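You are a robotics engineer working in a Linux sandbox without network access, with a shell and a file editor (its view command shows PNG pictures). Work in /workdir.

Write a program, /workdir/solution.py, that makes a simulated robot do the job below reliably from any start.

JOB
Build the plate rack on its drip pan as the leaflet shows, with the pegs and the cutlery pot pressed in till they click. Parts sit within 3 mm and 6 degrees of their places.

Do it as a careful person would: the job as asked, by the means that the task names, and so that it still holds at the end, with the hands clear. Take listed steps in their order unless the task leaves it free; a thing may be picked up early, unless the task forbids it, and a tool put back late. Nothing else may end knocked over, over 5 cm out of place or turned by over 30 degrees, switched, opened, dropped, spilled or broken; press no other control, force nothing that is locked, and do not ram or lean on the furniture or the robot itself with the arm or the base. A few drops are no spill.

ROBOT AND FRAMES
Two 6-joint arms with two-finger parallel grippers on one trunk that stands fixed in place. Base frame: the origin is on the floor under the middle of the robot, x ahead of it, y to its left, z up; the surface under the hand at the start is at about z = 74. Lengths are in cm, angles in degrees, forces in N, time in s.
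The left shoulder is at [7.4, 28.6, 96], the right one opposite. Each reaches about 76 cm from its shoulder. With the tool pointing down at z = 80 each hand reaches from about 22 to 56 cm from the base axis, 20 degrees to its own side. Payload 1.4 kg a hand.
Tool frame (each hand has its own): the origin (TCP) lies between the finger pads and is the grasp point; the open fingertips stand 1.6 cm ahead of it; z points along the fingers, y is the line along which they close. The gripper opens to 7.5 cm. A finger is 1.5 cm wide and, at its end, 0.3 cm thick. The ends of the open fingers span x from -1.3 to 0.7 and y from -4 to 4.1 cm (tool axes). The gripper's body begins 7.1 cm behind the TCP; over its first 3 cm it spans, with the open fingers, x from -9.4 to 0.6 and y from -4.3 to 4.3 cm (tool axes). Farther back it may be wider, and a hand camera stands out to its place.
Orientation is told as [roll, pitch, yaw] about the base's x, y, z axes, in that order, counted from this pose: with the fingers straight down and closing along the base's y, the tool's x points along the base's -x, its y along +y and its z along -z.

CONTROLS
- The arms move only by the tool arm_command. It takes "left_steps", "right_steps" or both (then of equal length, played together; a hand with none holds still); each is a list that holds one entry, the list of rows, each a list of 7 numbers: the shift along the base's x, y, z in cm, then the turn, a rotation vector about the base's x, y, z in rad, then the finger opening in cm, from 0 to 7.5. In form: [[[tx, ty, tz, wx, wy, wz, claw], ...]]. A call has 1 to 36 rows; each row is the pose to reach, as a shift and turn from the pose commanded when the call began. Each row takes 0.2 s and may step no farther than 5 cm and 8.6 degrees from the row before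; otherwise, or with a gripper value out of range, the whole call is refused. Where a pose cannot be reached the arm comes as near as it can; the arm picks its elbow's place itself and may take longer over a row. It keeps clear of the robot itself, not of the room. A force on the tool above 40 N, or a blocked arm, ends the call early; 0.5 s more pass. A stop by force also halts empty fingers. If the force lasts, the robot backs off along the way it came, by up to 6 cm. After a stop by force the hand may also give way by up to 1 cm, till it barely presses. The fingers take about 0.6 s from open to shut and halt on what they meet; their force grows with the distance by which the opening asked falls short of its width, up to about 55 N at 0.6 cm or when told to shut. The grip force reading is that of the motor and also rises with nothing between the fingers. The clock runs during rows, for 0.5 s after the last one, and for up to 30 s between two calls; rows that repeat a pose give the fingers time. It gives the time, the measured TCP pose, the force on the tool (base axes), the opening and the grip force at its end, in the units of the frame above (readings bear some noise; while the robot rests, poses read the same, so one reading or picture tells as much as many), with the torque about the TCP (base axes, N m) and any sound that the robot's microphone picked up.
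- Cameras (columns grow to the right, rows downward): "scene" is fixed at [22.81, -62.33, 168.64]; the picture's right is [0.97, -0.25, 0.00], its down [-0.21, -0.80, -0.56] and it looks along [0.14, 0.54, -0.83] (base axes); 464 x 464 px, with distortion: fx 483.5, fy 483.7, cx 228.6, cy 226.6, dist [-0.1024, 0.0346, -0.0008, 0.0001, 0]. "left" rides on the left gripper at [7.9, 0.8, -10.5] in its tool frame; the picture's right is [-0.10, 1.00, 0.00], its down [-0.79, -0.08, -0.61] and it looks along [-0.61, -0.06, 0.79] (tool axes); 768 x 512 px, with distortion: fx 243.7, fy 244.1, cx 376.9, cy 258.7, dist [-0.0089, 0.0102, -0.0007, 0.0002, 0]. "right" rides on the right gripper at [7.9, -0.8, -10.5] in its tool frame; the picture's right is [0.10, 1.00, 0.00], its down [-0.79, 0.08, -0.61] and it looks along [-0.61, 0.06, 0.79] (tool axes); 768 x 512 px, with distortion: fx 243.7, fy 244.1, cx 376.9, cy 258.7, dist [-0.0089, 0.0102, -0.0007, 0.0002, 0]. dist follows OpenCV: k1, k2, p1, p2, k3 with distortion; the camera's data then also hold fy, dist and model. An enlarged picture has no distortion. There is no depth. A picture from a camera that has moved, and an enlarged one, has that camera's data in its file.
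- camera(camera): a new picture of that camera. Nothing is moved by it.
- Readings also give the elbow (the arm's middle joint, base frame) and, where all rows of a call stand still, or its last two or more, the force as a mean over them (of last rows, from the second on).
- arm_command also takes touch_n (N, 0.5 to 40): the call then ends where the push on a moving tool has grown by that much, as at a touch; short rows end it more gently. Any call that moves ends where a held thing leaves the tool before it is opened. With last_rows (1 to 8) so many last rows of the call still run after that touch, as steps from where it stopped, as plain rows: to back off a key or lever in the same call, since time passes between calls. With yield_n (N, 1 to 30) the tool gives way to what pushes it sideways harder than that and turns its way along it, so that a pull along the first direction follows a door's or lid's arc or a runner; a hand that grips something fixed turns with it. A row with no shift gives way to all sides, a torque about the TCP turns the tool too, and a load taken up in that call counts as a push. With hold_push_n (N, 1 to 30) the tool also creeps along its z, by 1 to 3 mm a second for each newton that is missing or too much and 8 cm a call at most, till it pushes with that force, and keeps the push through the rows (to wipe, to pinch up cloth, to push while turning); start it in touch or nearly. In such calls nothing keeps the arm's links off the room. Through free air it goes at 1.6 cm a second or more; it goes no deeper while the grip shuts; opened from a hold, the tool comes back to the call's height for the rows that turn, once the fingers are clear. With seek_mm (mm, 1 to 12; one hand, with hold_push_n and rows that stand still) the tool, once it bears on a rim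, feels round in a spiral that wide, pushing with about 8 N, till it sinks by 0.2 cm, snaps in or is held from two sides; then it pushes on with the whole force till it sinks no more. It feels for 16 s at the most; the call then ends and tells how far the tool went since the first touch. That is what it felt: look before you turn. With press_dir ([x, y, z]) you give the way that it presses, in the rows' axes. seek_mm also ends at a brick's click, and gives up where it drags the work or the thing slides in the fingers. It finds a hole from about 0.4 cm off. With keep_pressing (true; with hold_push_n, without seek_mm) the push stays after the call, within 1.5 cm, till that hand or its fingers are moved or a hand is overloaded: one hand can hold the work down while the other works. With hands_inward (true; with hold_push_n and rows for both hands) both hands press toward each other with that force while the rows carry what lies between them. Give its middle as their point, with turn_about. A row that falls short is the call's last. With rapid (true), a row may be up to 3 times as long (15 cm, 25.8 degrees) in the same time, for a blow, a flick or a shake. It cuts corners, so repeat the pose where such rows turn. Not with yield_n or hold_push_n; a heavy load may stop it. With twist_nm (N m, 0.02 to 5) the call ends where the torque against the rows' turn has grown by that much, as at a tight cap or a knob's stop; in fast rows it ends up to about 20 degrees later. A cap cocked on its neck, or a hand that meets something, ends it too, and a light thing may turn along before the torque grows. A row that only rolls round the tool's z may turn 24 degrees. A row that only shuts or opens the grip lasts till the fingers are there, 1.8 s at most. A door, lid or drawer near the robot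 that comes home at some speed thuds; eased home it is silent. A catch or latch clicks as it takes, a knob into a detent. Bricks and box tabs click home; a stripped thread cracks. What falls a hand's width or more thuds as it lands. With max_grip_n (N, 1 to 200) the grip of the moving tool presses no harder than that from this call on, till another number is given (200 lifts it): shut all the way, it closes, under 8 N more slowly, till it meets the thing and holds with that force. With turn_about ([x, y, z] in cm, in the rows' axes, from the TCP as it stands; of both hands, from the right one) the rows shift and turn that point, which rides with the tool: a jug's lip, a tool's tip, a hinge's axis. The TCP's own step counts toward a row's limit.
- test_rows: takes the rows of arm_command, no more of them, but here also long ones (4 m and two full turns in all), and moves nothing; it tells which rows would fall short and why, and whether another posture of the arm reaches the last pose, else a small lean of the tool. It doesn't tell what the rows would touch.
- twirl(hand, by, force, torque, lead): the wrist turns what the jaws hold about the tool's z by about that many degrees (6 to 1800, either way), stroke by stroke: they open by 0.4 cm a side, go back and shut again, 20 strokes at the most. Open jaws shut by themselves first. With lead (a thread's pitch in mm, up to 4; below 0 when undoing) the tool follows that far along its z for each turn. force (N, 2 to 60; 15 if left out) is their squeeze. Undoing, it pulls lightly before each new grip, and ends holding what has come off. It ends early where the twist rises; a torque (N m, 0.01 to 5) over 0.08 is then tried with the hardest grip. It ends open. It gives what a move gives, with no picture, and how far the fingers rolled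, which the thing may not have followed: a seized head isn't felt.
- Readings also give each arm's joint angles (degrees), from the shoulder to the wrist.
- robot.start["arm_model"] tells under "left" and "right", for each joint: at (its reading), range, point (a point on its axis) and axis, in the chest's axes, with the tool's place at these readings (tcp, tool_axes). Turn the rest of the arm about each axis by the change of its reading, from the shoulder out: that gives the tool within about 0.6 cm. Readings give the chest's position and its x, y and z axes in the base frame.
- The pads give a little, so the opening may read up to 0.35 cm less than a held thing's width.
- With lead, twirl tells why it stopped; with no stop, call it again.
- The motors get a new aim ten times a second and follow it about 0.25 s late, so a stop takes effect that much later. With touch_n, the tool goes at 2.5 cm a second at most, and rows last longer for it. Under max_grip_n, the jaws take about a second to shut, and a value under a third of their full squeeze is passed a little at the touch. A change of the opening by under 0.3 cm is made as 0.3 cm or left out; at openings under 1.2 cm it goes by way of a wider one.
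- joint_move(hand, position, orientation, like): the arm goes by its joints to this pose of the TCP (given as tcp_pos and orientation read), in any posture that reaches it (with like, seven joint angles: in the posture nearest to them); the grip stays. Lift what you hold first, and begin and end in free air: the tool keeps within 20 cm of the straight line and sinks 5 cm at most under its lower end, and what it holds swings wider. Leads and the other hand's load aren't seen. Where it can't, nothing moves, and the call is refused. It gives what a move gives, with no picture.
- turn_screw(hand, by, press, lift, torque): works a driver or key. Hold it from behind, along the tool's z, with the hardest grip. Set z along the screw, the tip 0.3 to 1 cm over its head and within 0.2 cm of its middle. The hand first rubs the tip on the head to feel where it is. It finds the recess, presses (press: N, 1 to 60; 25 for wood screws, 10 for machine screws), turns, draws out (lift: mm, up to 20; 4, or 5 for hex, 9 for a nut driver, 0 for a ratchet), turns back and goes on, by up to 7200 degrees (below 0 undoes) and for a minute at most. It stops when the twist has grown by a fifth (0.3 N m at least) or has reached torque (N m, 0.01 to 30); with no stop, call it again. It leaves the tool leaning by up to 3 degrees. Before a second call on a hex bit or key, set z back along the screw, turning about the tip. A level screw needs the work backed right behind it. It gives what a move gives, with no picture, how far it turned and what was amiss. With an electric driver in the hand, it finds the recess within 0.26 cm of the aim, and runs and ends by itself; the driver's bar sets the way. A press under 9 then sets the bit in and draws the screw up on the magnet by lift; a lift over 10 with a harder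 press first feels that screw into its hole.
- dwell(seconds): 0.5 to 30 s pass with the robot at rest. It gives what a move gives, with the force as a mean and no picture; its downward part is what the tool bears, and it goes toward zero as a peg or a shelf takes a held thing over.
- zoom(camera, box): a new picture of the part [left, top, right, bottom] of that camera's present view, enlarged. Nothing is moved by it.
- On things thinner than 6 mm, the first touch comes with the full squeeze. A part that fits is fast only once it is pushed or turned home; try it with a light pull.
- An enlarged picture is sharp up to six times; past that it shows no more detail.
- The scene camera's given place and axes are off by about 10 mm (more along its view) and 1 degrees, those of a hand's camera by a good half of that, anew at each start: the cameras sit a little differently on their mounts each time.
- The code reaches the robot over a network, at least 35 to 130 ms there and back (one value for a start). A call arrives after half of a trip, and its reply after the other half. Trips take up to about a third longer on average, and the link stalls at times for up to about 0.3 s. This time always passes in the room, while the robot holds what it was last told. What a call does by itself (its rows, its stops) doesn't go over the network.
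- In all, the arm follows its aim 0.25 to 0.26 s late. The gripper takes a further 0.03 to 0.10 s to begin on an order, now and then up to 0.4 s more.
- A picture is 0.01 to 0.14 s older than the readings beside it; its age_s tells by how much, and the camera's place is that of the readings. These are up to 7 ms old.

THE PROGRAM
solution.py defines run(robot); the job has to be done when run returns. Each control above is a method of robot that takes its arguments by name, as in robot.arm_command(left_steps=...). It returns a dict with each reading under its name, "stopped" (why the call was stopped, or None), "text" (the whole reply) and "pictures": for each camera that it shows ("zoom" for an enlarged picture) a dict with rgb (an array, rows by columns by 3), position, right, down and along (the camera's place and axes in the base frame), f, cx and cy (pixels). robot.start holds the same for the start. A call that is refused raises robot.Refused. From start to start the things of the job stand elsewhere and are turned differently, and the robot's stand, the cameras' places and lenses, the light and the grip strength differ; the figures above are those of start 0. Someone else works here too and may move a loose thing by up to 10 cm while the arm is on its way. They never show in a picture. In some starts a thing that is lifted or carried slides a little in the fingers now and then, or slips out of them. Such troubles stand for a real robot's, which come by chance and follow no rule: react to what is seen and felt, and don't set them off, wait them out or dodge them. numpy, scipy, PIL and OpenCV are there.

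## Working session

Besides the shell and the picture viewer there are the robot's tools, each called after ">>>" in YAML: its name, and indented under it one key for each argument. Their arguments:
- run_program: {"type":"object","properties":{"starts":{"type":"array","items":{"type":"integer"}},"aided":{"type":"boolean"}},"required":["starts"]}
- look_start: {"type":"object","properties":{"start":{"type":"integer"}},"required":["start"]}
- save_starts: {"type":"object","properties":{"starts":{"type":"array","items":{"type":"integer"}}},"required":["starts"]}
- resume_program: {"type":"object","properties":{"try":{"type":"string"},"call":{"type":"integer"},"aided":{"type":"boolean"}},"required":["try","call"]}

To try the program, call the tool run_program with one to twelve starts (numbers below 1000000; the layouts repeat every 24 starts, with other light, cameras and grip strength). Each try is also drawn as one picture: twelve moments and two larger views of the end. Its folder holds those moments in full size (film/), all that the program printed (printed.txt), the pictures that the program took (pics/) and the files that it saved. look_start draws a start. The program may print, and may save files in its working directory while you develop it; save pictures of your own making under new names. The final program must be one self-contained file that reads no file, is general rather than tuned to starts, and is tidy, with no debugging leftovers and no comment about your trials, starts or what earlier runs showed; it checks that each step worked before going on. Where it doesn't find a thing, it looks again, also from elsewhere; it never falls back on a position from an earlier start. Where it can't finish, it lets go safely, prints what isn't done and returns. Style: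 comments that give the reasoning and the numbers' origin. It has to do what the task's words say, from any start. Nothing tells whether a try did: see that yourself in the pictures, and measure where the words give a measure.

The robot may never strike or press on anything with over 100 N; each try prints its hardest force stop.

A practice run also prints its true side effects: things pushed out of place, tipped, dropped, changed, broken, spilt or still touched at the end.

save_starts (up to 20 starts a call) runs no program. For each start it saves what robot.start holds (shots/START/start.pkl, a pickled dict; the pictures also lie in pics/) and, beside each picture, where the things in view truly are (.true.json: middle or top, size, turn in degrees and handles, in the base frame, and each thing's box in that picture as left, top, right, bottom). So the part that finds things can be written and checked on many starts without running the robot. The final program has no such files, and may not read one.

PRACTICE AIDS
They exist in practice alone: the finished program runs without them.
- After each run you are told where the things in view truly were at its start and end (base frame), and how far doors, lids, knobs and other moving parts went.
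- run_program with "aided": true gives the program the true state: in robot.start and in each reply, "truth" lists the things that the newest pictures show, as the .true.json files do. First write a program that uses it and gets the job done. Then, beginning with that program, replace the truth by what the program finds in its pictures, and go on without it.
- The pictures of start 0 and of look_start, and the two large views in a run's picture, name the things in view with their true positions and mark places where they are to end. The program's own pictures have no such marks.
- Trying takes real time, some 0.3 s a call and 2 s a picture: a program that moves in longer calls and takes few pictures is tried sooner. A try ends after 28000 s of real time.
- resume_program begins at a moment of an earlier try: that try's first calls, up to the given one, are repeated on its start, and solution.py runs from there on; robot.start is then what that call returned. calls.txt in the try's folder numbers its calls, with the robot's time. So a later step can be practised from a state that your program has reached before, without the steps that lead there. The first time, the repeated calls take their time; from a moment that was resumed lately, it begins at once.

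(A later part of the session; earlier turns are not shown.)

View /workdir/tmp/a.png

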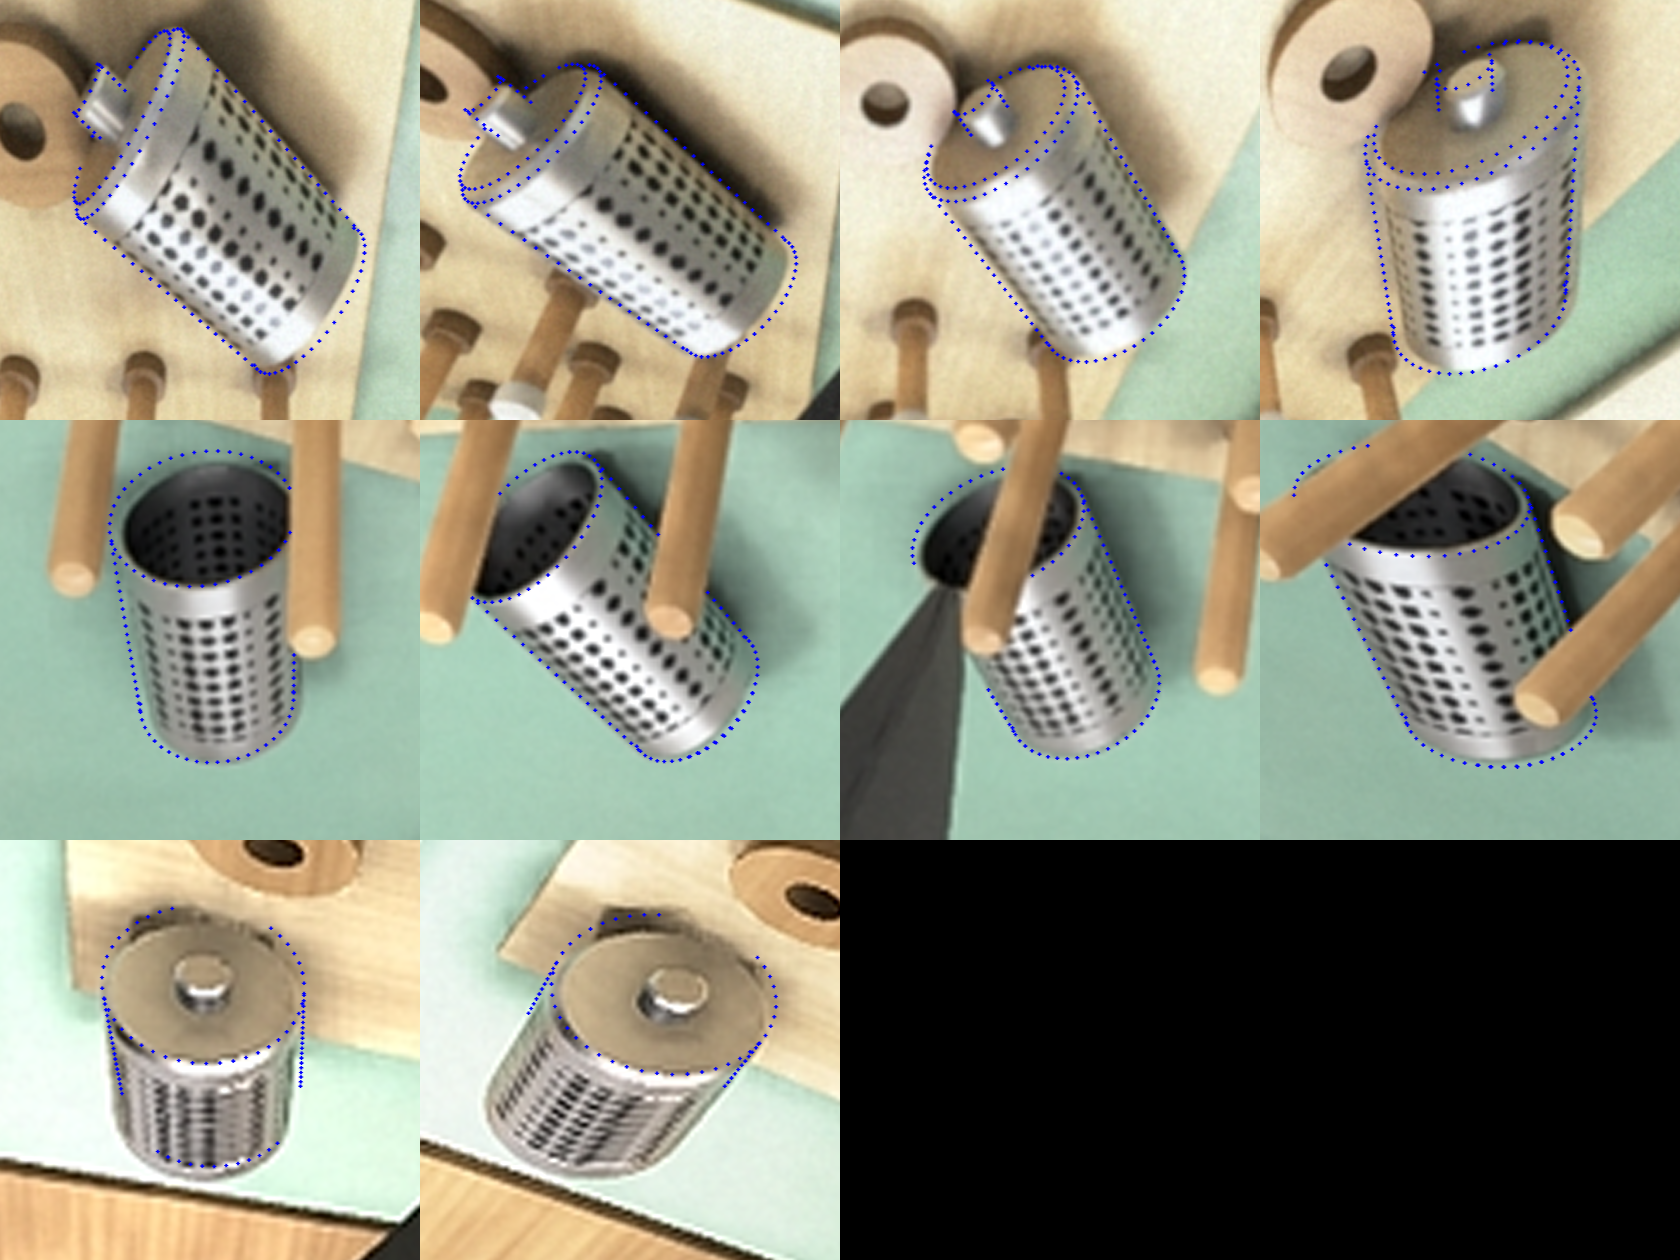

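```bash
cd /workdir && cat src/a_geom.py src/b_kin.py src/c_shapes.py
```

```text
import itertools
import math

import cv2
import numpy as np
from scipy import ndimage
from scipy.linalg import block_diag
from scipy.sparse.csgraph import dijkstra
from scipy.spatial.transform import Rotation

# ---------------------------------------------------------------------------------------------
# Poses are 4 x 4 matrices (cm). A step is a shift and a rotation vector (rad), six numbers.
# ---------------------------------------------------------------------------------------------

UP = np.array([0.0, 0.0, 1.0])
FINGERS_DOWN = np.diag([-1.0, 1.0, -1.0])  # the tool's axes at orientation [0, 0, 0]


def pose(position=(0, 0, 0), rotation=None):
    out = np.eye(4)
    out[:3, 3] = position
    if rotation is not None:
        out[:3, :3] = rotation
    return out


def turn(vector):
    return cv2.Rodrigues(np.array(vector, float))[0]


def yawed(degrees):
    return turn([0, 0, math.radians(degrees)])


def yaw_of(vector):
    return math.degrees(math.atan2(vector[1], vector[0]))


def wrap(degrees, period=360):
    return (degrees + period / 2) % period - period / 2


def norm(vector):
    return np.linalg.norm(vector, axis=-1)


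def unit(vector):
    return vector / (norm(vector)[..., None] + 1e-12)


def angle_between(a, b):
    return math.degrees(math.atan2(norm(np.cross(a, b)), np.dot(a, b)))


def inv(frame):
    return pose(-frame[:3, :3].T @ frame[:3, 3], frame[:3, :3].T)


def apply(frame, points):
    return np.asarray(points, float) @ frame[:3, :3].T + frame[:3, 3]


def raised(frame, height):
    return pose(height * UP) @ frame


def nudged(frame, step):
    """The frame shifted and turned about its own origin, in its parent's axes."""
    return pose(frame[:3, 3] + step[:3], turn(step[3:]) @ frame[:3, :3])


def gap(frame, start):
    """The step that nudged() needs to get from start to frame."""
    return np.r_[frame[:3, 3] - start[:3, 3], Rotation.from_matrix(frame[:3, :3] @ start[:3, :3].T).as_rotvec()]


def aligned(frame, axis, direction):
    """The frame turned the shortest way till its axis number `axis` has this direction."""
    pivot = unit(np.cross(frame[:3, axis], direction))
    return nudged(frame, np.r_[0, 0, 0, pivot * math.radians(angle_between(frame[:3, axis], direction))])


def carried(lever):
    """The matrix that takes a small step of a rigid body at one point to the point `lever` away."""
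    out = np.eye(6)
    out[:3, 3:] = np.cross(np.eye(3), lever).T
    return out


def in_axes(frame):
    """The matrix that takes a step from the frame's axes to its parent's."""
    return block_diag(frame[:3, :3], frame[:3, :3])


def spread(shift, degrees):
    """Covariance of a step from its standard deviations, one for all axes or one for each."""
    return np.diag(np.r_[np.broadcast_to(shift, 3), np.radians(np.broadcast_to(degrees, 3))] ** 2)


def tool_pose(position, heading, lean):
    """Fingers closing level, the camera looking toward `heading`, and the fingers swung from
    straight down toward that heading by `lean` (degrees)."""
    return pose(position, yawed(heading) @ turn([0, -math.radians(lean), 0]) @ FINGERS_DOWN)


# ---------------------------------------------------------------------------------------------
# Arm kinematics
# ---------------------------------------------------------------------------------------------

class Linkage:
    """One arm in closed form, sized from robot.start["arm_model"]. Its methods also take stacks.

    Joint vectors (rad) are alike for both arms: azimuth, shoulder, elbow, wrist pitch, wrist
    swing and roll, the last two being zero with the camera on the robot's side of the hand."""

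    def __init__(self, model, chest):
        point = np.array(model["point"]) + chest
        axis = np.array(model["axis"])
        tcp, tool_z = np.array(model["tcp"]) + chest, -axis[6] * np.sign(axis[6][2])
        self.base = np.r_[point[0][:2], point[1][2]]
        self.offset = norm(point[1] - self.base)
        self.upper, self.fore = norm(point[3] - point[1]), norm(point[4] - point[3])
        wrist = point[5] + axis[5] * ((point[4] - point[5]) @ axis[5])
        self.neck = norm(wrist - point[4])
        self.length = (tcp - wrist) @ tool_z
        self.crank = norm(tcp - wrist - self.length * tool_z)
        self.kink = math.radians(model["at"][3] - angle_between(point[3] - point[1], point[4] - point[3]))
        self.limits = np.radians(np.delete(model["range"], 2, axis=0))
        self.limits[0] = np.sort(self.limits[0] * axis[0][2])
        self.limits[2, 0] = max(self.limits[2, 0], self.kink + 0.15)  # a straight elbow is no use
        self.limits[4] -= math.pi / 2

    def chain(self, q):
        """The tool's pose, and a point on and the direction of each joint's axis."""
        q = np.moveaxis(q, -1, 0)[..., None]
        out = np.cos(q[0]) * [1, 0, 0] + np.sin(q[0]) * [0, 1, 0]
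        side = np.cos(q[0]) * [0, 1, 0] - np.sin(q[0]) * [1, 0, 0]

        def along(angle):
            return out * np.sin(angle) + UP * np.cos(angle)

        shoulder = self.base + self.offset * out
        elbow = shoulder + self.upper * along(q[1])
        pitch = elbow + self.fore * along(q[1] + q[2] - self.kink)
        neck, hinge = along(q[1] + q[2] + q[3]), along(q[1] + q[2] + q[3] - math.pi / 2)
        wrist = pitch + self.neck * neck
        z = neck * np.cos(q[4]) + side * np.sin(q[4])
        unrolled = side * np.cos(q[4]) - neck * np.sin(q[4])
        x = -hinge * np.cos(q[5]) + unrolled * np.sin(q[5])
        y = unrolled * np.cos(q[5]) + hinge * np.sin(q[5])
        tool = np.tile(np.eye(4), z.shape[:-1] + (1, 1))
        tool[..., :3, :] = np.stack([x, y, z, wrist + self.length * z + self.crank * x], -1)
        return (tool, np.stack([self.base + 0 * z, shoulder, elbow, pitch, wrist, wrist], -2),
                np.stack([UP + 0 * z, side, side, side, hinge, z], -2))

    def joints(self, tool):
        """The joint vector with the elbow up that gives this pose; the elbow is straight if none does."""
        x, y, z, tcp = np.moveaxis(tool[..., :3, :], -1, 0)
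        wrist = tcp - self.length * z - self.crank * x - self.base
        out = unit(wrist * [1, 1, 0])
        neck = np.arctan2((z * out).sum(-1), z[..., 2]) % math.tau
        swing = np.arcsin(np.clip(out[..., 0] * z[..., 1] - out[..., 1] * z[..., 0], -1, 1))
        far = norm(wrist[..., :2]) - self.offset - self.neck * np.sin(neck)
        high = wrist[..., 2] - self.neck * np.cos(neck)
        bend = np.arccos(np.clip((far ** 2 + high ** 2 - self.upper ** 2 - self.fore ** 2)
                                 / (2 * self.upper * self.fore), -1, 1))
        shoulder = np.arctan2(far, high) - np.arctan2(self.fore * np.sin(bend), self.upper + self.fore * np.cos(bend))
        hinge = UP * np.sin(neck)[..., None] - out * np.cos(neck)[..., None]
        roll = np.arctan2((y * hinge).sum(-1), -(x * hinge).sum(-1))
        elbow = bend + self.kink
        return np.stack([np.arctan2(out[..., 1], out[..., 0]), shoulder, elbow, neck - shoulder - elbow, swing, roll], -1)

    def slack(self, q):
        """Degrees to the nearest joint limit."""
        return np.degrees(np.minimum(q - self.limits[:, 0], self.limits[:, 1] - q).min(-1))

    def jacobian(self, q):
        """The tool's step for a turn of each joint."""
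        tool, points, axes = self.chain(q)
        return np.c_[np.cross(axes, tool[:3, 3] - points), axes].T

    def weight_torques(self, q):
        """N m on each joint, from rough masses (kg): only their run over the postures matters."""
        tool, points, axes = self.chain(q)
        roll_axis = points[..., 5, :] + 5.5 * tool[..., :3, 2]
        loads = [(1.0, points[..., 1:3, :].mean(-2), 1), (0.5, points[..., 2, :], 1),
                 (0.7, points[..., 2:4, :].mean(-2), 2), (0.35, points[..., 3, :], 2), (0.5, points[..., 4, :], 3),
                 (0.95, roll_axis + 0.6 * tool[..., :3, 0], 5)]
        return sum((np.cross(at[..., None, :] - points, -0.0981 * mass * UP) * axes).sum(-1) * (np.arange(6) <= last)
                   for mass, at, last in loads)


# ---------------------------------------------------------------------------------------------
# The kit. Sizes (cm) are measured on enlarged hand-camera pictures. A part's frame has z up as
# the part sits in the rack, x along its length, and its origin in the face that it rests on.
# ---------------------------------------------------------------------------------------------

TABLE_Z = 74.0
BOARD = np.array([25.9, 31.9, 0.8])      # the two boards that the kit is laid out on
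PAN_HALF, PAN_RIM, PAN_FLOOR, PAN_CORNER = np.array([15.83, 11.13]), 1.37, 0.4, 1.6
FOOT = np.array([18.9, 2.32, 2.2])
PIN_X, PIN_RADIUS, PIN_HEIGHT = (-6.8, 0.0, 6.8), 0.4, 1.5
RAIL = np.array([28.0, 2.8, 1.78])
PIN_HOLE_X, PEG_HOLE_X, HOLE_RADIUS, POT_HOLE_RADIUS = 12.0, (-7.5, -2.5, 2.5, 7.5), 0.48, 0.8
PEG_RADIUS, CAP_RADIUS, CAP_HEIGHT, TENON_RADIUS, TENON = 0.65, 0.83, 1.1, 0.4, 1.2
CHAMFER = 0.15                           # on the ends of pins and tenons
PEG_HEIGHT = {"long peg": 10.5, "short peg": 6.4}
POT_RADIUS, POT_HEIGHT, STUB_RADIUS, STUB = 2.95, 9.0, 0.73, 1.4
COLLAR_RADIUS, COLLAR_TOP = 0.99, 2.12
RING_AT, RING_RADIUS, RING_TOP = (0.0, -10.0), 2.3, 2.2
STAND_SLOTS = ([("long peg", (x, y)) for y in (12.5, 6.25) for x in (-9, -3, 3, 9)]
               + [("short peg", (x, 0)) for x in (-9, -3, 3)])


def stroke(points, outward, shade=0, mark=0, spacing=0.4):
    """Outline rows along a run of points: point, tangent, outward direction, shade and mark.

    shade is +1 where the inside is darker, -1 where it is lighter and 0 where that is open.
    mark is 1 on the features that tell a part from its neighbours and from shadows."""
    points = np.asarray(points, float)
    run = np.r_[0, np.cumsum(norm(np.diff(points, axis=0)))]
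    count = max(2, round(run[-1] / spacing))
    at = (np.arange(count) + 0.5) * run[-1] / count
    piece = np.searchsorted(run, at) - 1
    tangent = unit(np.diff(points, axis=0))[piece]
    outward = np.cross(tangent, UP) if outward is None else np.tile(outward, (count, 1))
    return np.c_[points[piece] + tangent * (at - run[piece])[:, None], tangent, outward, np.tile([shade, mark], (count, 1))]


def circle(x, y, z, radius, shade=0, mark=1):
    angle = np.linspace(0, math.tau, max(14, int(radius * 16)), endpoint=False)
    outward = np.c_[np.cos(angle), np.sin(angle), 0 * angle]
    return np.c_[[x, y, z] + radius * outward, np.cross(UP, outward), outward, np.tile([shade, mark], (len(angle), 1))]


class Shape:
    """Boxes (middle, size), upright rods (x, y, bottom, top, radius) and lines that show on them."""

    def __init__(self, boxes=(), rods=(), lines=(), plain=()):
        self.boxes, self.rods, self.lines, self.plain = list(boxes), list(rods), list(lines), list(plain)
        solids = [(*middle, *np.divide(size, 2), 0) for middle, size in self.boxes + self.plain]
        solids += [(x, y, (low + high) / 2, r, r, (high - low) / 2, 1) for x, y, low, high, r in self.rods]
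        solids = np.reshape(solids, (-1, 7))
        self.middles, self.halves, self.round = solids[:, :3], solids[:, 3:6], solids[:, 6] > 0

    def bearing(self, other, x, y, z):
        """This shape with another one, made of rods and lines, standing on it."""
        rods = [np.add(rod, (x, y, z, z, 0)) for rod in other.rods]
        lines = [rows + np.r_[x, y, z, np.zeros(8)] for rows in other.lines]
        return Shape(self.boxes, self.rods + rods, self.lines + lines, self.plain)

    def outline(self, eye):
        """The rows of all edges that face the eye."""
        rows = list(self.lines)
        for middle, half in zip(self.middles[:len(self.boxes)], self.halves):
            for axis, a, b in ((0, 1, 2), (1, 2, 0), (2, 0, 1)):
                for sa, sb in itertools.product((-1, 1), repeat=2):
                    if half[axis] > 0.5 and (sa * (eye - middle)[a] > half[a] or sb * (eye - middle)[b] > half[b]):
                        corner, run = np.zeros(3), np.zeros(3)
                        corner[[a, b]], run[axis] = (sa, sb), half[axis] - 0.1
                        rows.append(stroke([middle + corner * half - run, middle + corner * half + run], corner))
        for x, y, low, high, radius in self.rods:
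            toward = math.atan2(eye[1] - y, eye[0] - x)
            aside = math.acos(radius / max(radius, math.hypot(eye[0] - x, eye[1] - y)))
            for angle in (toward - aside, toward + aside):
                outward = np.array([math.cos(angle), math.sin(angle), 0])
                ends = [[x, y, low + 0.15], [x, y, high - 0.15]] + radius * outward
                rows.append(stroke(ends, outward, mark=high - low < 2, spacing=min(0.4, (high - low) / 6)))
        return np.vstack(rows)

    def hides(self, points, eye, shrink=0.06):
        """Which of the points lie behind one of the solids, shrunk a little, as seen from the eye."""
        start, ray, half = points[:, None] - self.middles, (eye - points)[:, None] + 1e-9, self.halves - shrink
        near, far = (-half - start) / ray, (half - start) / ray
        enter, leave = np.minimum(near, far).max(-1), np.maximum(near, far).min(-1)
        closest = -(start * ray)[..., :2].sum(-1) / (ray ** 2)[..., :2].sum(-1)
        closest = np.clip(closest, np.maximum(enter, 0), leave)
        through = ~self.round | (norm((start + closest[..., None] * ray)[..., :2]) < half[:, 0])
        return ((enter < leave) & (leave > 0) & (enter < 1) & through).any(1)


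def block(size):
    return (0, 0, size[2] / 2), size


def pan_shape():
    angle = np.linspace(0, math.tau, 32, endpoint=False) + math.pi / 32
    way = np.c_[np.cos(angle), np.sin(angle)]
    rim = np.c_[(PAN_HALF - PAN_CORNER) * np.sign(way) + PAN_CORNER * way, np.full(32, PAN_RIM)]
    walls = [block([*2 * PAN_HALF, PAN_FLOOR])]
    for sign in (-1, 1):
        walls.append(((sign * (PAN_HALF[0] - 0.3), 0, 0.65), (0.5, 2 * PAN_HALF[1] - 1, 1.3)))
        walls.append(((0, sign * (PAN_HALF[1] - 0.3), 0.65), (2 * PAN_HALF[0] - 1, 0.5, 1.3)))
    return Shape(lines=[stroke(np.r_[rim, rim[:1]], None, shade=-1, mark=1)], plain=walls)


def rail_shape(last_radius):
    holes = [(x, HOLE_RADIUS) for x in (-PIN_HOLE_X, PIN_HOLE_X) + PEG_HOLE_X[:3]] + [(PEG_HOLE_X[3], last_radius)]
    return Shape([block(RAIL)], lines=[circle(x, 0, RAIL[2], radius, shade=1) for x, radius in holes])


def peg_shape(height, cap):
    rods = [(0, 0, -TENON, 0, TENON_RADIUS), (0, 0, 0, height - cap, PEG_RADIUS)]
    lines = [circle(0, 0, -TENON + CHAMFER, TENON_RADIUS), circle(0, 0, 0, PEG_RADIUS)]
    if cap:
        rods.append((0, 0, height - cap, height, CAP_RADIUS))
        lines.append(circle(0, 0, height - cap, CAP_RADIUS))
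    return Shape(rods=rods, lines=lines + [circle(0, 0, height, CAP_RADIUS if cap else PEG_RADIUS)])


def stand_shape(slots):
    """The peg board with its collars, the pot's ring, and pegs in the given slots."""
    shape = Shape([block(BOARD)],
                  [(x, y, BOARD[2], COLLAR_TOP, COLLAR_RADIUS) for _, (x, y) in STAND_SLOTS]
                  + [(*RING_AT, BOARD[2], RING_TOP, RING_RADIUS)],
                  [circle(x, y, z, radius, shade) for _, (x, y) in STAND_SLOTS for z, radius, shade in (
                      (BOARD[2], COLLAR_RADIUS, 1), (COLLAR_TOP, COLLAR_RADIUS, 0), (COLLAR_TOP, HOLE_RADIUS, 1))]
                  + [circle(*RING_AT, RING_TOP, RING_RADIUS)])
    for kind, (x, y) in slots:
        shape = shape.bearing(SHAPES[kind], x, y, COLLAR_TOP)
    return shape


SHAPES = {
    "pan": pan_shape(),
    "board": Shape([block(BOARD)]),
    "foot": Shape([block(FOOT)], [(x, 0, FOOT[2], FOOT[2] + PIN_HEIGHT - CHAMFER, PIN_RADIUS) for x in PIN_X],
                  [circle(x, 0, FOOT[2] + z, PIN_RADIUS) for x in PIN_X for z in (0, PIN_HEIGHT - CHAMFER)]),
    "plain rail": rail_shape(HOLE_RADIUS),
    "green rail": rail_shape(POT_HOLE_RADIUS),
    "long peg": peg_shape(PEG_HEIGHT["long peg"], 0),
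    "short peg": peg_shape(PEG_HEIGHT["short peg"], CAP_HEIGHT),
    "pot": Shape(rods=[(0, 0, -STUB, 0, STUB_RADIUS), (0, 0, 0.2, POT_HEIGHT, POT_RADIUS)],
                 lines=[circle(0, 0, -STUB + 0.15, STUB_RADIUS), circle(0, 0, 0.3, POT_RADIUS, mark=0),
                        circle(0, 0, 0, POT_RADIUS - 0.3, mark=0), circle(0, 0, POT_HEIGHT, POT_RADIUS, mark=0)]),
}
SHAPES["stand"] = stand_shape(STAND_SLOTS)

# A finger's silhouette as the hand camera sees it (tool axes, y from the finger's inner face):
# down the back edge, across the tip and up the outer front edge.
FINGER = np.array([(-3.1, 0, -2.1), (-0.64, 0, 1.21), (0.6, 0, 1.21), (0.6, 0.25, 1.21), (0.6, 0.47, 0),
                   (0.6, 0.75, -1.5), (0.6, 1.59, -3.5)])


def finger_outline(opening):
    sides = [(FINGER + [0, opening / 2, 0]) * [1, sign, 1] for sign in (-1, 1)]
    return np.vstack([stroke(side[part], np.multiply(outward, [1, sign, 1]), shade=1, mark=1, spacing=0.2)
                      for side, sign in zip(sides, (-1, 1))
                      for part, outward in ((slice(0, 3), (0, -1, 0)), (slice(2, 4), (0, 0, 1)), (slice(3, 7), (0, 1, 0)))])
```

```bash
cd /workdir && cat src/d_view.py src/e_world.py
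```

```text
# ---------------------------------------------------------------------------------------------
# Pictures, and fitting outlines to their edges
# ---------------------------------------------------------------------------------------------

EDGE_BINS = 8          # directions that edges are sorted into
EDGE_WORTH = 40        # the errors along an outline are alike, so it counts as this many points at most
DICE = np.random.default_rng(0)


def camera_pose(picture):
    axes = np.column_stack([picture["right"], picture["down"], picture["along"]])
    return pose(picture["position"], Rotation.from_matrix(axes).as_matrix())


def edge_bins(normals):
    return np.round(np.arctan2(normals[:, 1], normals[:, 0]) * EDGE_BINS / math.pi).astype(int) % EDGE_BINS


class Fit:
    """How a part lies in a picture: the step from where it was expected, that step's covariance,
    how well each outline point met an edge (0 to 1), and which of the points are marks."""

    def __init__(self, step, cov, met, marked):
        self.step, self.cov, self.met, self.marked = step, cov, met, marked
        self.support, self.score = met.mean(), met @ (1 + marked)
        self.marks = met[marked].mean() if marked.sum() > 8 else self.support


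class View:
    """An enlarged (hence undistorted) picture and the pose `eye` of the camera that took it."""

    def __init__(self, picture, eye):
        self.rgb, self.eye = np.ascontiguousarray(picture["rgb"], np.uint8), eye
        self.f, self.centre = float(picture["f"]), np.array([picture["cx"], picture["cy"]], float) - 0.33
        self.size = np.array(self.rgb.shape[1::-1])
        # Hue counts more than lightness, because shadows draw edges in lightness alone.
        lab = cv2.cvtColor(self.rgb.astype(np.float32) / 255, cv2.COLOR_RGB2Lab) * np.float32([1, 1.5, 1.5])
        self.lab = cv2.GaussianBlur(lab, (0, 0), 0.9)
        grain = max(0.1, float(np.median(norm(self.lab[::4, 2::4] - self.lab[::4, :-2:4]))) / 2)
        self.faint = 2.5 * grain + 0.3  # the contrast at which an edge counts half
        self.covered = np.zeros(self.rgb.shape[:2], np.uint8)
        self.maps = {}

    def pixels(self, local):
        """Where points given in the camera's frame show."""
        return self.centre + self.f * local[..., :2] / np.maximum(local[..., 2:], 0.1)

    def project(self, points):
        return self.pixels(apply(inv(self.eye), points))

    def on_level(self, pixels, z):
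        """The points at height z that show at these pixels."""
        flat = (np.asarray(pixels, float) - self.centre) / self.f
        ray = np.concatenate([flat, np.ones_like(flat[..., :1])], -1) @ self.eye[:3, :3].T
        return self.eye[:3, 3] + ray * ((z - self.eye[2, 3]) / np.minimum(ray[..., 2:], -1e-3))

    def cover_gripper(self, mount, opening, margin):
        """Mask the fingers and the palm; mount is the camera's pose in the tool's frame."""
        finger = np.r_[FINGER, [(0.6, 2.7, -6.3), (0.6, 0, -6.3), (-7, 0, -4.3)]] + [0, opening / 2, 0]
        palm = [(0.8, y, z) for y in (-5, 5) for z in (-5.3, -9)]
        self.covered[:] = 0
        for part in (finger, finger * [1, -1, 1], palm):
            corners = apply(inv(mount), part)
            corners = np.concatenate([corners + [dx, dy, 0] for dx in (-margin, margin) for dy in (-margin, margin)])
            cv2.fillConvexPoly(self.covered, cv2.convexHull(self.pixels(corners).astype(np.int32)), 1)

    def shows(self, pixels, margin=3):
        inside = ((pixels >= margin) & (pixels < self.size - 1 - margin)).all(-1)
        at = np.where(inside[..., None], pixels, 0).astype(int)
        return inside & (self.covered[at[..., 1], at[..., 0]] == 0)

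    def sample(self, pixels, image):
        flat = pixels.reshape(len(pixels), -1, 2).astype(np.float32)
        values = cv2.remap(image, flat, None, cv2.INTER_LINEAR, borderMode=cv2.BORDER_REPLICATE)
        return values.reshape(pixels.shape[:-1] + values.shape[2:])

    def lay_out(self, rows, frame):
        """For outline rows of a part at this pose: their pixels, outward normals, pixels per cm,
        and the pixels' shift with a step of the part."""
        seen = inv(self.eye) @ frame
        local = apply(seen, rows[:, :3])
        at, depth = self.pixels(local), np.maximum(local[:, 2:], 0.1)
        normal = unit(self.pixels(local + 0.01 * rows[:, 3:6] @ seen[:3, :3].T) - at)[:, ::-1] * [1, -1]
        outward = self.pixels(local + 0.01 * rows[:, 6:9] @ seen[:3, :3].T) - at
        normal *= np.where((normal * outward).sum(1) < 0, -1, 1)[:, None]
        shift = (self.eye[:3, :2].T - (local[:, :2] / depth)[..., None] * self.eye[:3, 2]) * (self.f / depth)[..., None]
        lever = rows[:, :3] @ frame[:3, :3].T
        return at, normal, self.f / depth[:, 0], np.concatenate([shift, np.cross(lever[:, None], shift)], -1)

    def edge_maps(self, reach):
        """At half size, for each direction: how good an edge there is within `reach` pixels."""
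        if not self.maps:
            small = cv2.resize(self.lab, None, fx=0.5, fy=0.5, interpolation=cv2.INTER_AREA)
            gx, gy = cv2.Sobel(small, -1, 1, 0, scale=1 / 12), cv2.Sobel(small, -1, 0, 1, scale=1 / 12)
            xx, xy, yy = (gx * gx).sum(2), (gx * gy).sum(2), (gy * gy).sum(2)
            angles = np.arange(EDGE_BINS) * math.pi / EDGE_BINS
            across = np.sqrt(np.abs([c * c * xx + 2 * c * s * xy + s * s * yy
                                     for c, s in zip(np.cos(angles).tolist(), np.sin(angles).tolist())]))
            contrast = np.maximum(0, across - 1.5 * np.roll(across, EDGE_BINS // 2, 0))
            self.maps[0] = contrast / (contrast + self.faint) * (self.covered[::2, ::2] == 0)
        if reach not in self.maps:
            disc = cv2.getStructuringElement(cv2.MORPH_ELLIPSE, (2 * (reach // 3) + 1,) * 2)
            self.maps[reach] = np.array([cv2.GaussianBlur(cv2.dilate(layer, disc), (0, 0), reach / 5)
                                         for layer in self.maps[0]])
        return self.maps[reach]

    def search(self, rows, frame, prior):
        """The step, drawn from the prior covariance, that lays the outline best on the edges.
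        Many are tried on blurred edges, then the best are varied on ever sharper ones."""
        rows = rows[::len(rows) // 160 + 1]
        at, normal, _, shift = self.lay_out(rows, frame)
        stiffness, root = np.einsum("nij,nik->jk", shift, shift) / len(rows), np.linalg.cholesky(prior)
        widths = np.sqrt(np.abs(np.linalg.eigvalsh(root.T @ stiffness @ root)))
        if widths.max() < 1.5:
            return np.zeros(6)
        bins = edge_bins(normal)
        reach = next((r for r in (2, 4, 8) if np.maximum(1, 3 * widths / r).prod() < 3000), 16)
        count = int(min(6000, 100 + 2 * np.maximum(1, 3 * widths / reach).prod()))
        steps, weights = 1.3 * DICE.standard_normal((count, 6)) @ root.T, 1 + rows[:, 10]
        steps[0] = 0
        while True:
            maps = self.edge_maps(reach)
            x, y = ((at[:, k] + steps @ shift[:, k].T + 0.5).clip(0, self.size[k] - 1).astype(int) // 2 for k in (0, 1))
            score = maps[bins, y, x] @ weights / weights.sum()
            score -= 0.002 * (np.linalg.solve(root, steps.T) ** 2).sum(0)
            best = steps[np.argsort(-score)[:30]]
            if reach == 1:
                return best[0]
            reach //= 2
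            near = np.linalg.cholesky(np.linalg.inv(np.linalg.inv(prior) + stiffness / (0.7 * reach) ** 2))
            steps = np.r_[best, np.repeat(best, 30, 0) + DICE.standard_normal((900, 6)) @ near.T]

    def edges_near(self, at, normal, shade, reach):
        """The offsets along the normals and the strengths (0 to 1) of the three best edges near each point."""
        offsets = np.arange(-reach - 2, reach + 3)
        across = at[:, None] + offsets[:, None] * normal[:, None]
        aside = np.array([-1.2, 0, 1.2])[:, None] * (normal[:, ::-1] * [1, -1])[:, None]
        profile = self.sample(across[:, :, None] + aside[:, None], self.lab).mean(2)
        slope = (profile[:, 2:] - profile[:, :-2]) / 2
        contrast = np.where(shade[:, None] == 0, norm(slope), np.maximum(1e-3, slope[..., 0] * shade[:, None]))
        before, middle, after = contrast[:, :-2], contrast[:, 1:-1], contrast[:, 2:]
        peak = middle / (middle + self.faint) * ((middle > before) & (middle >= after) & self.shows(across[:, 2:-2]))
        exact = offsets[2:-2] + 0.5 * (after - before) / np.maximum(2 * middle - before - after, 1e-6)
        best = np.argsort(-peak, axis=1)[:, :3]
        peak = np.take_along_axis(peak, best, 1)
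        return np.take_along_axis(exact, best, 1) * (peak > 0), peak * (peak > 0.3)

    def fit(self, outline, frame, prior):
        """Fit a part that is expected at `frame`; outline(frame) gives its visible rows."""
        rows = outline(frame)
        if len(rows) < 15:
            return None
        step, doubt = self.search(rows, frame, prior), np.linalg.inv(prior)
        for reach in (6, 3):
            rows = outline(nudged(frame, step))
            if len(rows) < 15:
                return None
            at, normal, scale, shift = self.lay_out(rows, nudged(frame, step))
            slope = np.einsum("ni,nij->nj", normal, shift)
            noise = np.hypot(0.5, 0.02 * scale)  # half a pixel, and 0.2 mm for the shapes' bevels
            offsets, strengths = self.edges_near(at, normal, rows[:, 9], round(reach * np.median(noise)) + 1)
            share, start = min(1.0, EDGE_WORTH / len(rows)), step
            for blur in np.geomspace(reach / 2, 1, 5):
                miss = (offsets - (slope @ (step - start))[:, None]) / (blur * noise[:, None])
                weight = strengths ** 2 * np.exp(-0.5 * miss ** 2)
                weight *= share / (weight.sum(1, keepdims=True) + 0.05)
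                scaled = slope / (blur * noise[:, None])
                cov = np.linalg.inv(doubt + scaled.T @ (scaled * weight.sum(1)[:, None]))
                step = step + cov @ (scaled.T @ (weight * miss).sum(1) - doubt @ step)
        return Fit(step, cov, (strengths * np.exp(-0.5 * (miss / 1.5) ** 2)).max(1), rows[:, 10] > 0)


# ---------------------------------------------------------------------------------------------
# What is known: one Kalman filter over both arms' errors and the poses of all things
# ---------------------------------------------------------------------------------------------

FIT_FLOOR = spread(0.02, 0.06)   # what no single fit can be surer than, the shapes being approximate
GATE = 30                        # chi-square of six numbers that chance passes once in 25,000 times
ENOUGH = 0.33                    # share of an outline that meets edges; wrong places give about 0.2


class Thing:
    """A part or a fixture. `frame` is in the base frame, or in the tool's while an arm holds it."""

    def __init__(self, kind, frame):
        self.kind, self.shape, self.frame = kind, SHAPES[kind], frame
        self.holder, self.slot, self.last_fit = None, None, None

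    def amend(self, step):
        self.frame = nudged(self.frame, step)

    @property
    def pose(self):
        return self.holder.tool @ self.frame if self.holder else self.frame


class World:
    def __init__(self):
        self.cov, self.members = np.zeros((0, 0)), []

    @property
    def things(self):
        return [member for member in self.members if isinstance(member, Thing)]

    def enter(self, member, cov):
        member.slot = np.arange(len(self.cov), len(self.cov) + len(cov))
        self.cov = block_diag(self.cov, cov)
        self.members.append(member)
        return member

    def forget(self, thing):
        self.members.remove(thing)
        self.cov = np.delete(np.delete(self.cov, thing.slot, 0), thing.slot, 1)
        for member in self.members:
            member.slot = member.slot - 6 * (member.slot > thing.slot[0])

    def state(self):
        return self.cov.copy(), [(member, dict(vars(member))) for member in self.members]

    def revert(self, state):
        self.cov, self.members = state[0].copy(), [member for member, _ in state[1]]
        for member, values in state[1]:
            vars(member).update(values)

    def wide(self, slot, matrix):
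        """A matrix that acts on one member's numbers, widened to act on all."""
        out = np.zeros((len(matrix), len(self.cov)))
        out[:, slot] = matrix
        return out

    def remap(self, slot, matrix, added=0):
        """The errors in `slot` become matrix @ (all errors), plus new ones of covariance `added`."""
        rows = matrix @ self.cov
        self.cov[slot], self.cov[:, slot] = rows, rows.T
        self.cov[np.ix_(slot, slot)] = rows @ matrix.T + added

    def loosen(self, things, cov):
        """The things may have moved together; cov is in the axes of the first and about its origin."""
        first = things[0].frame
        lever = sum(self.wide(thing.slot, (carried(thing.frame[:3, 3] - first[:3, 3]) @ in_axes(first)).T)
                    for thing in things)
        self.cov += lever.T @ cov @ lever

    def learn(self, matrix, prior, step, cov):
        """Take in that matrix @ errors, of covariance `prior` so far, is `step` with covariance `cov`."""
        gain = np.linalg.solve(prior, matrix @ self.cov).T
        self.cov -= gain @ (prior - cov) @ gain.T
        self.cov = (self.cov + self.cov.T) / 2
        change = gain @ step
        for member in self.members:
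            member.amend(change[member.slot])

    def assume(self, thing, frame, cov, base=None):
        """Take in that the thing lies at `frame`, which may ride on a base, give or take cov in its axes."""
        matrix = self.wide(thing.slot, np.eye(6))
        if base:
            matrix -= self.wide(base.slot, carried(frame[:3, 3] - base.frame[:3, 3]))
        prior = matrix @ self.cov @ matrix.T + in_axes(frame) @ cov @ in_axes(frame).T
        self.learn(matrix, prior, gap(frame, thing.frame), 0)

    def spawn(self, kind, base, local, cov):
        """A new thing that sits at `local` in the frame of a base, give or take cov."""
        thing = self.enter(Thing(kind, base.frame @ local), cov)
        self.remap(thing.slot, self.wide(base.slot, carried(thing.frame[:3, 3] - base.frame[:3, 3])), cov)
        return thing

    def hand_over(self, thing, arm):
        """From now on the thing rides with this arm's tool, or with none."""
        hand, at = arm or thing.holder, thing.pose
        ride = self.wide(hand.slot, carried(at[:3, 3] - hand.tool[:3, 3]) @ hand.tool_slopes())
        own = self.wide(thing.slot, np.eye(6))
        self.remap(thing.slot, in_axes(hand.tool).T @ (own - ride) if arm else in_axes(hand.tool) @ own + ride)
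        thing.holder, thing.frame = arm, inv(hand.tool) @ at if arm else at

    def outline(self, view, shape, own=None):
        """A function from a pose of the shape to those of its rows that nothing known hides."""
        eye = view.eye[:3, 3]
        others = [(thing.shape, inv(thing.pose)) for thing in self.things if thing is not own]

        def visible(frame):
            rows = shape.outline(apply(inv(frame), eye))
            local = apply(inv(view.eye) @ frame, rows[:, :3])
            rows = rows[view.shows(view.pixels(local)) & (local[:, 2] > 3) & (norm(local) < 65)]
            for solid, back in [(shape, inv(frame))] + others:
                rows = rows[~solid.hides(apply(back @ frame, rows[:, :3]), apply(back, eye))]
            return rows
        return visible

    def apparent(self, thing, arm, at):
        """How the errors make a thing at this pose seem to step in the arm's camera."""
        matrix = -self.wide(arm.slot, carried(at[:3, 3] - arm.eye[:3, 3]) @ arm.mount_slopes())
        if thing is None or thing.holder is arm:
            return matrix + (self.wide(thing.slot, in_axes(arm.tool)) if thing else 0)
        return (matrix + self.wide(thing.slot, np.eye(6))
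                - self.wide(arm.slot, carried(at[:3, 3] - arm.tool[:3, 3]) @ arm.tool_slopes()))

    def see_fingers(self, arm, view):
        """The fingers tell how the camera sits on its mount."""
        rows, matrix = finger_outline(arm.width), self.apparent(None, arm, arm.tool)
        prior = matrix @ self.cov @ matrix.T + spread(0.05, 0.5)
        fit = view.fit(lambda frame: rows, arm.tool, prior)
        if fit.support > 0.6:
            self.learn(matrix, prior, fit.step, fit.cov)
        return fit.support > 0.6

    def see(self, thing, arm, view, astray=None):
        """Fit a thing in the view and learn from it. `astray` is the covariance, in the thing's axes,
        of a move that it may have made unseen; that is only believed if it fits clearly better."""
        view.eye, at = arm.eye, thing.pose
        matrix, outline = self.apparent(thing, arm, at), self.outline(view, thing.shape, thing)
        prior = matrix @ self.cov @ matrix.T + FIT_FLOOR
        fit = view.fit(outline, at, prior)
        if fit and astray is not None:
            wider = prior + in_axes(at) @ astray @ in_axes(at).T
            other = view.fit(outline, at, wider)
            if other and other.score > 1.15 * fit.score and min(other.support, other.marks) > ENOUGH:
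                self.loosen([thing], astray)
                fit, prior = other, wider
        thing.last_fit = fit
        if not fit or min(fit.support, fit.marks) < ENOUGH or fit.step @ np.linalg.solve(prior, fit.step) > GATE:
            return False
        # A long step is taken along slopes that only hold for short ones, so less is learnt from it.
        bent = spread(0.04 * norm(fit.step[:3]), 0.04 * math.degrees(norm(fit.step[3:])))
        self.learn(matrix, prior + bent, fit.step, fit.cov + 2 * bent)
        return True
```

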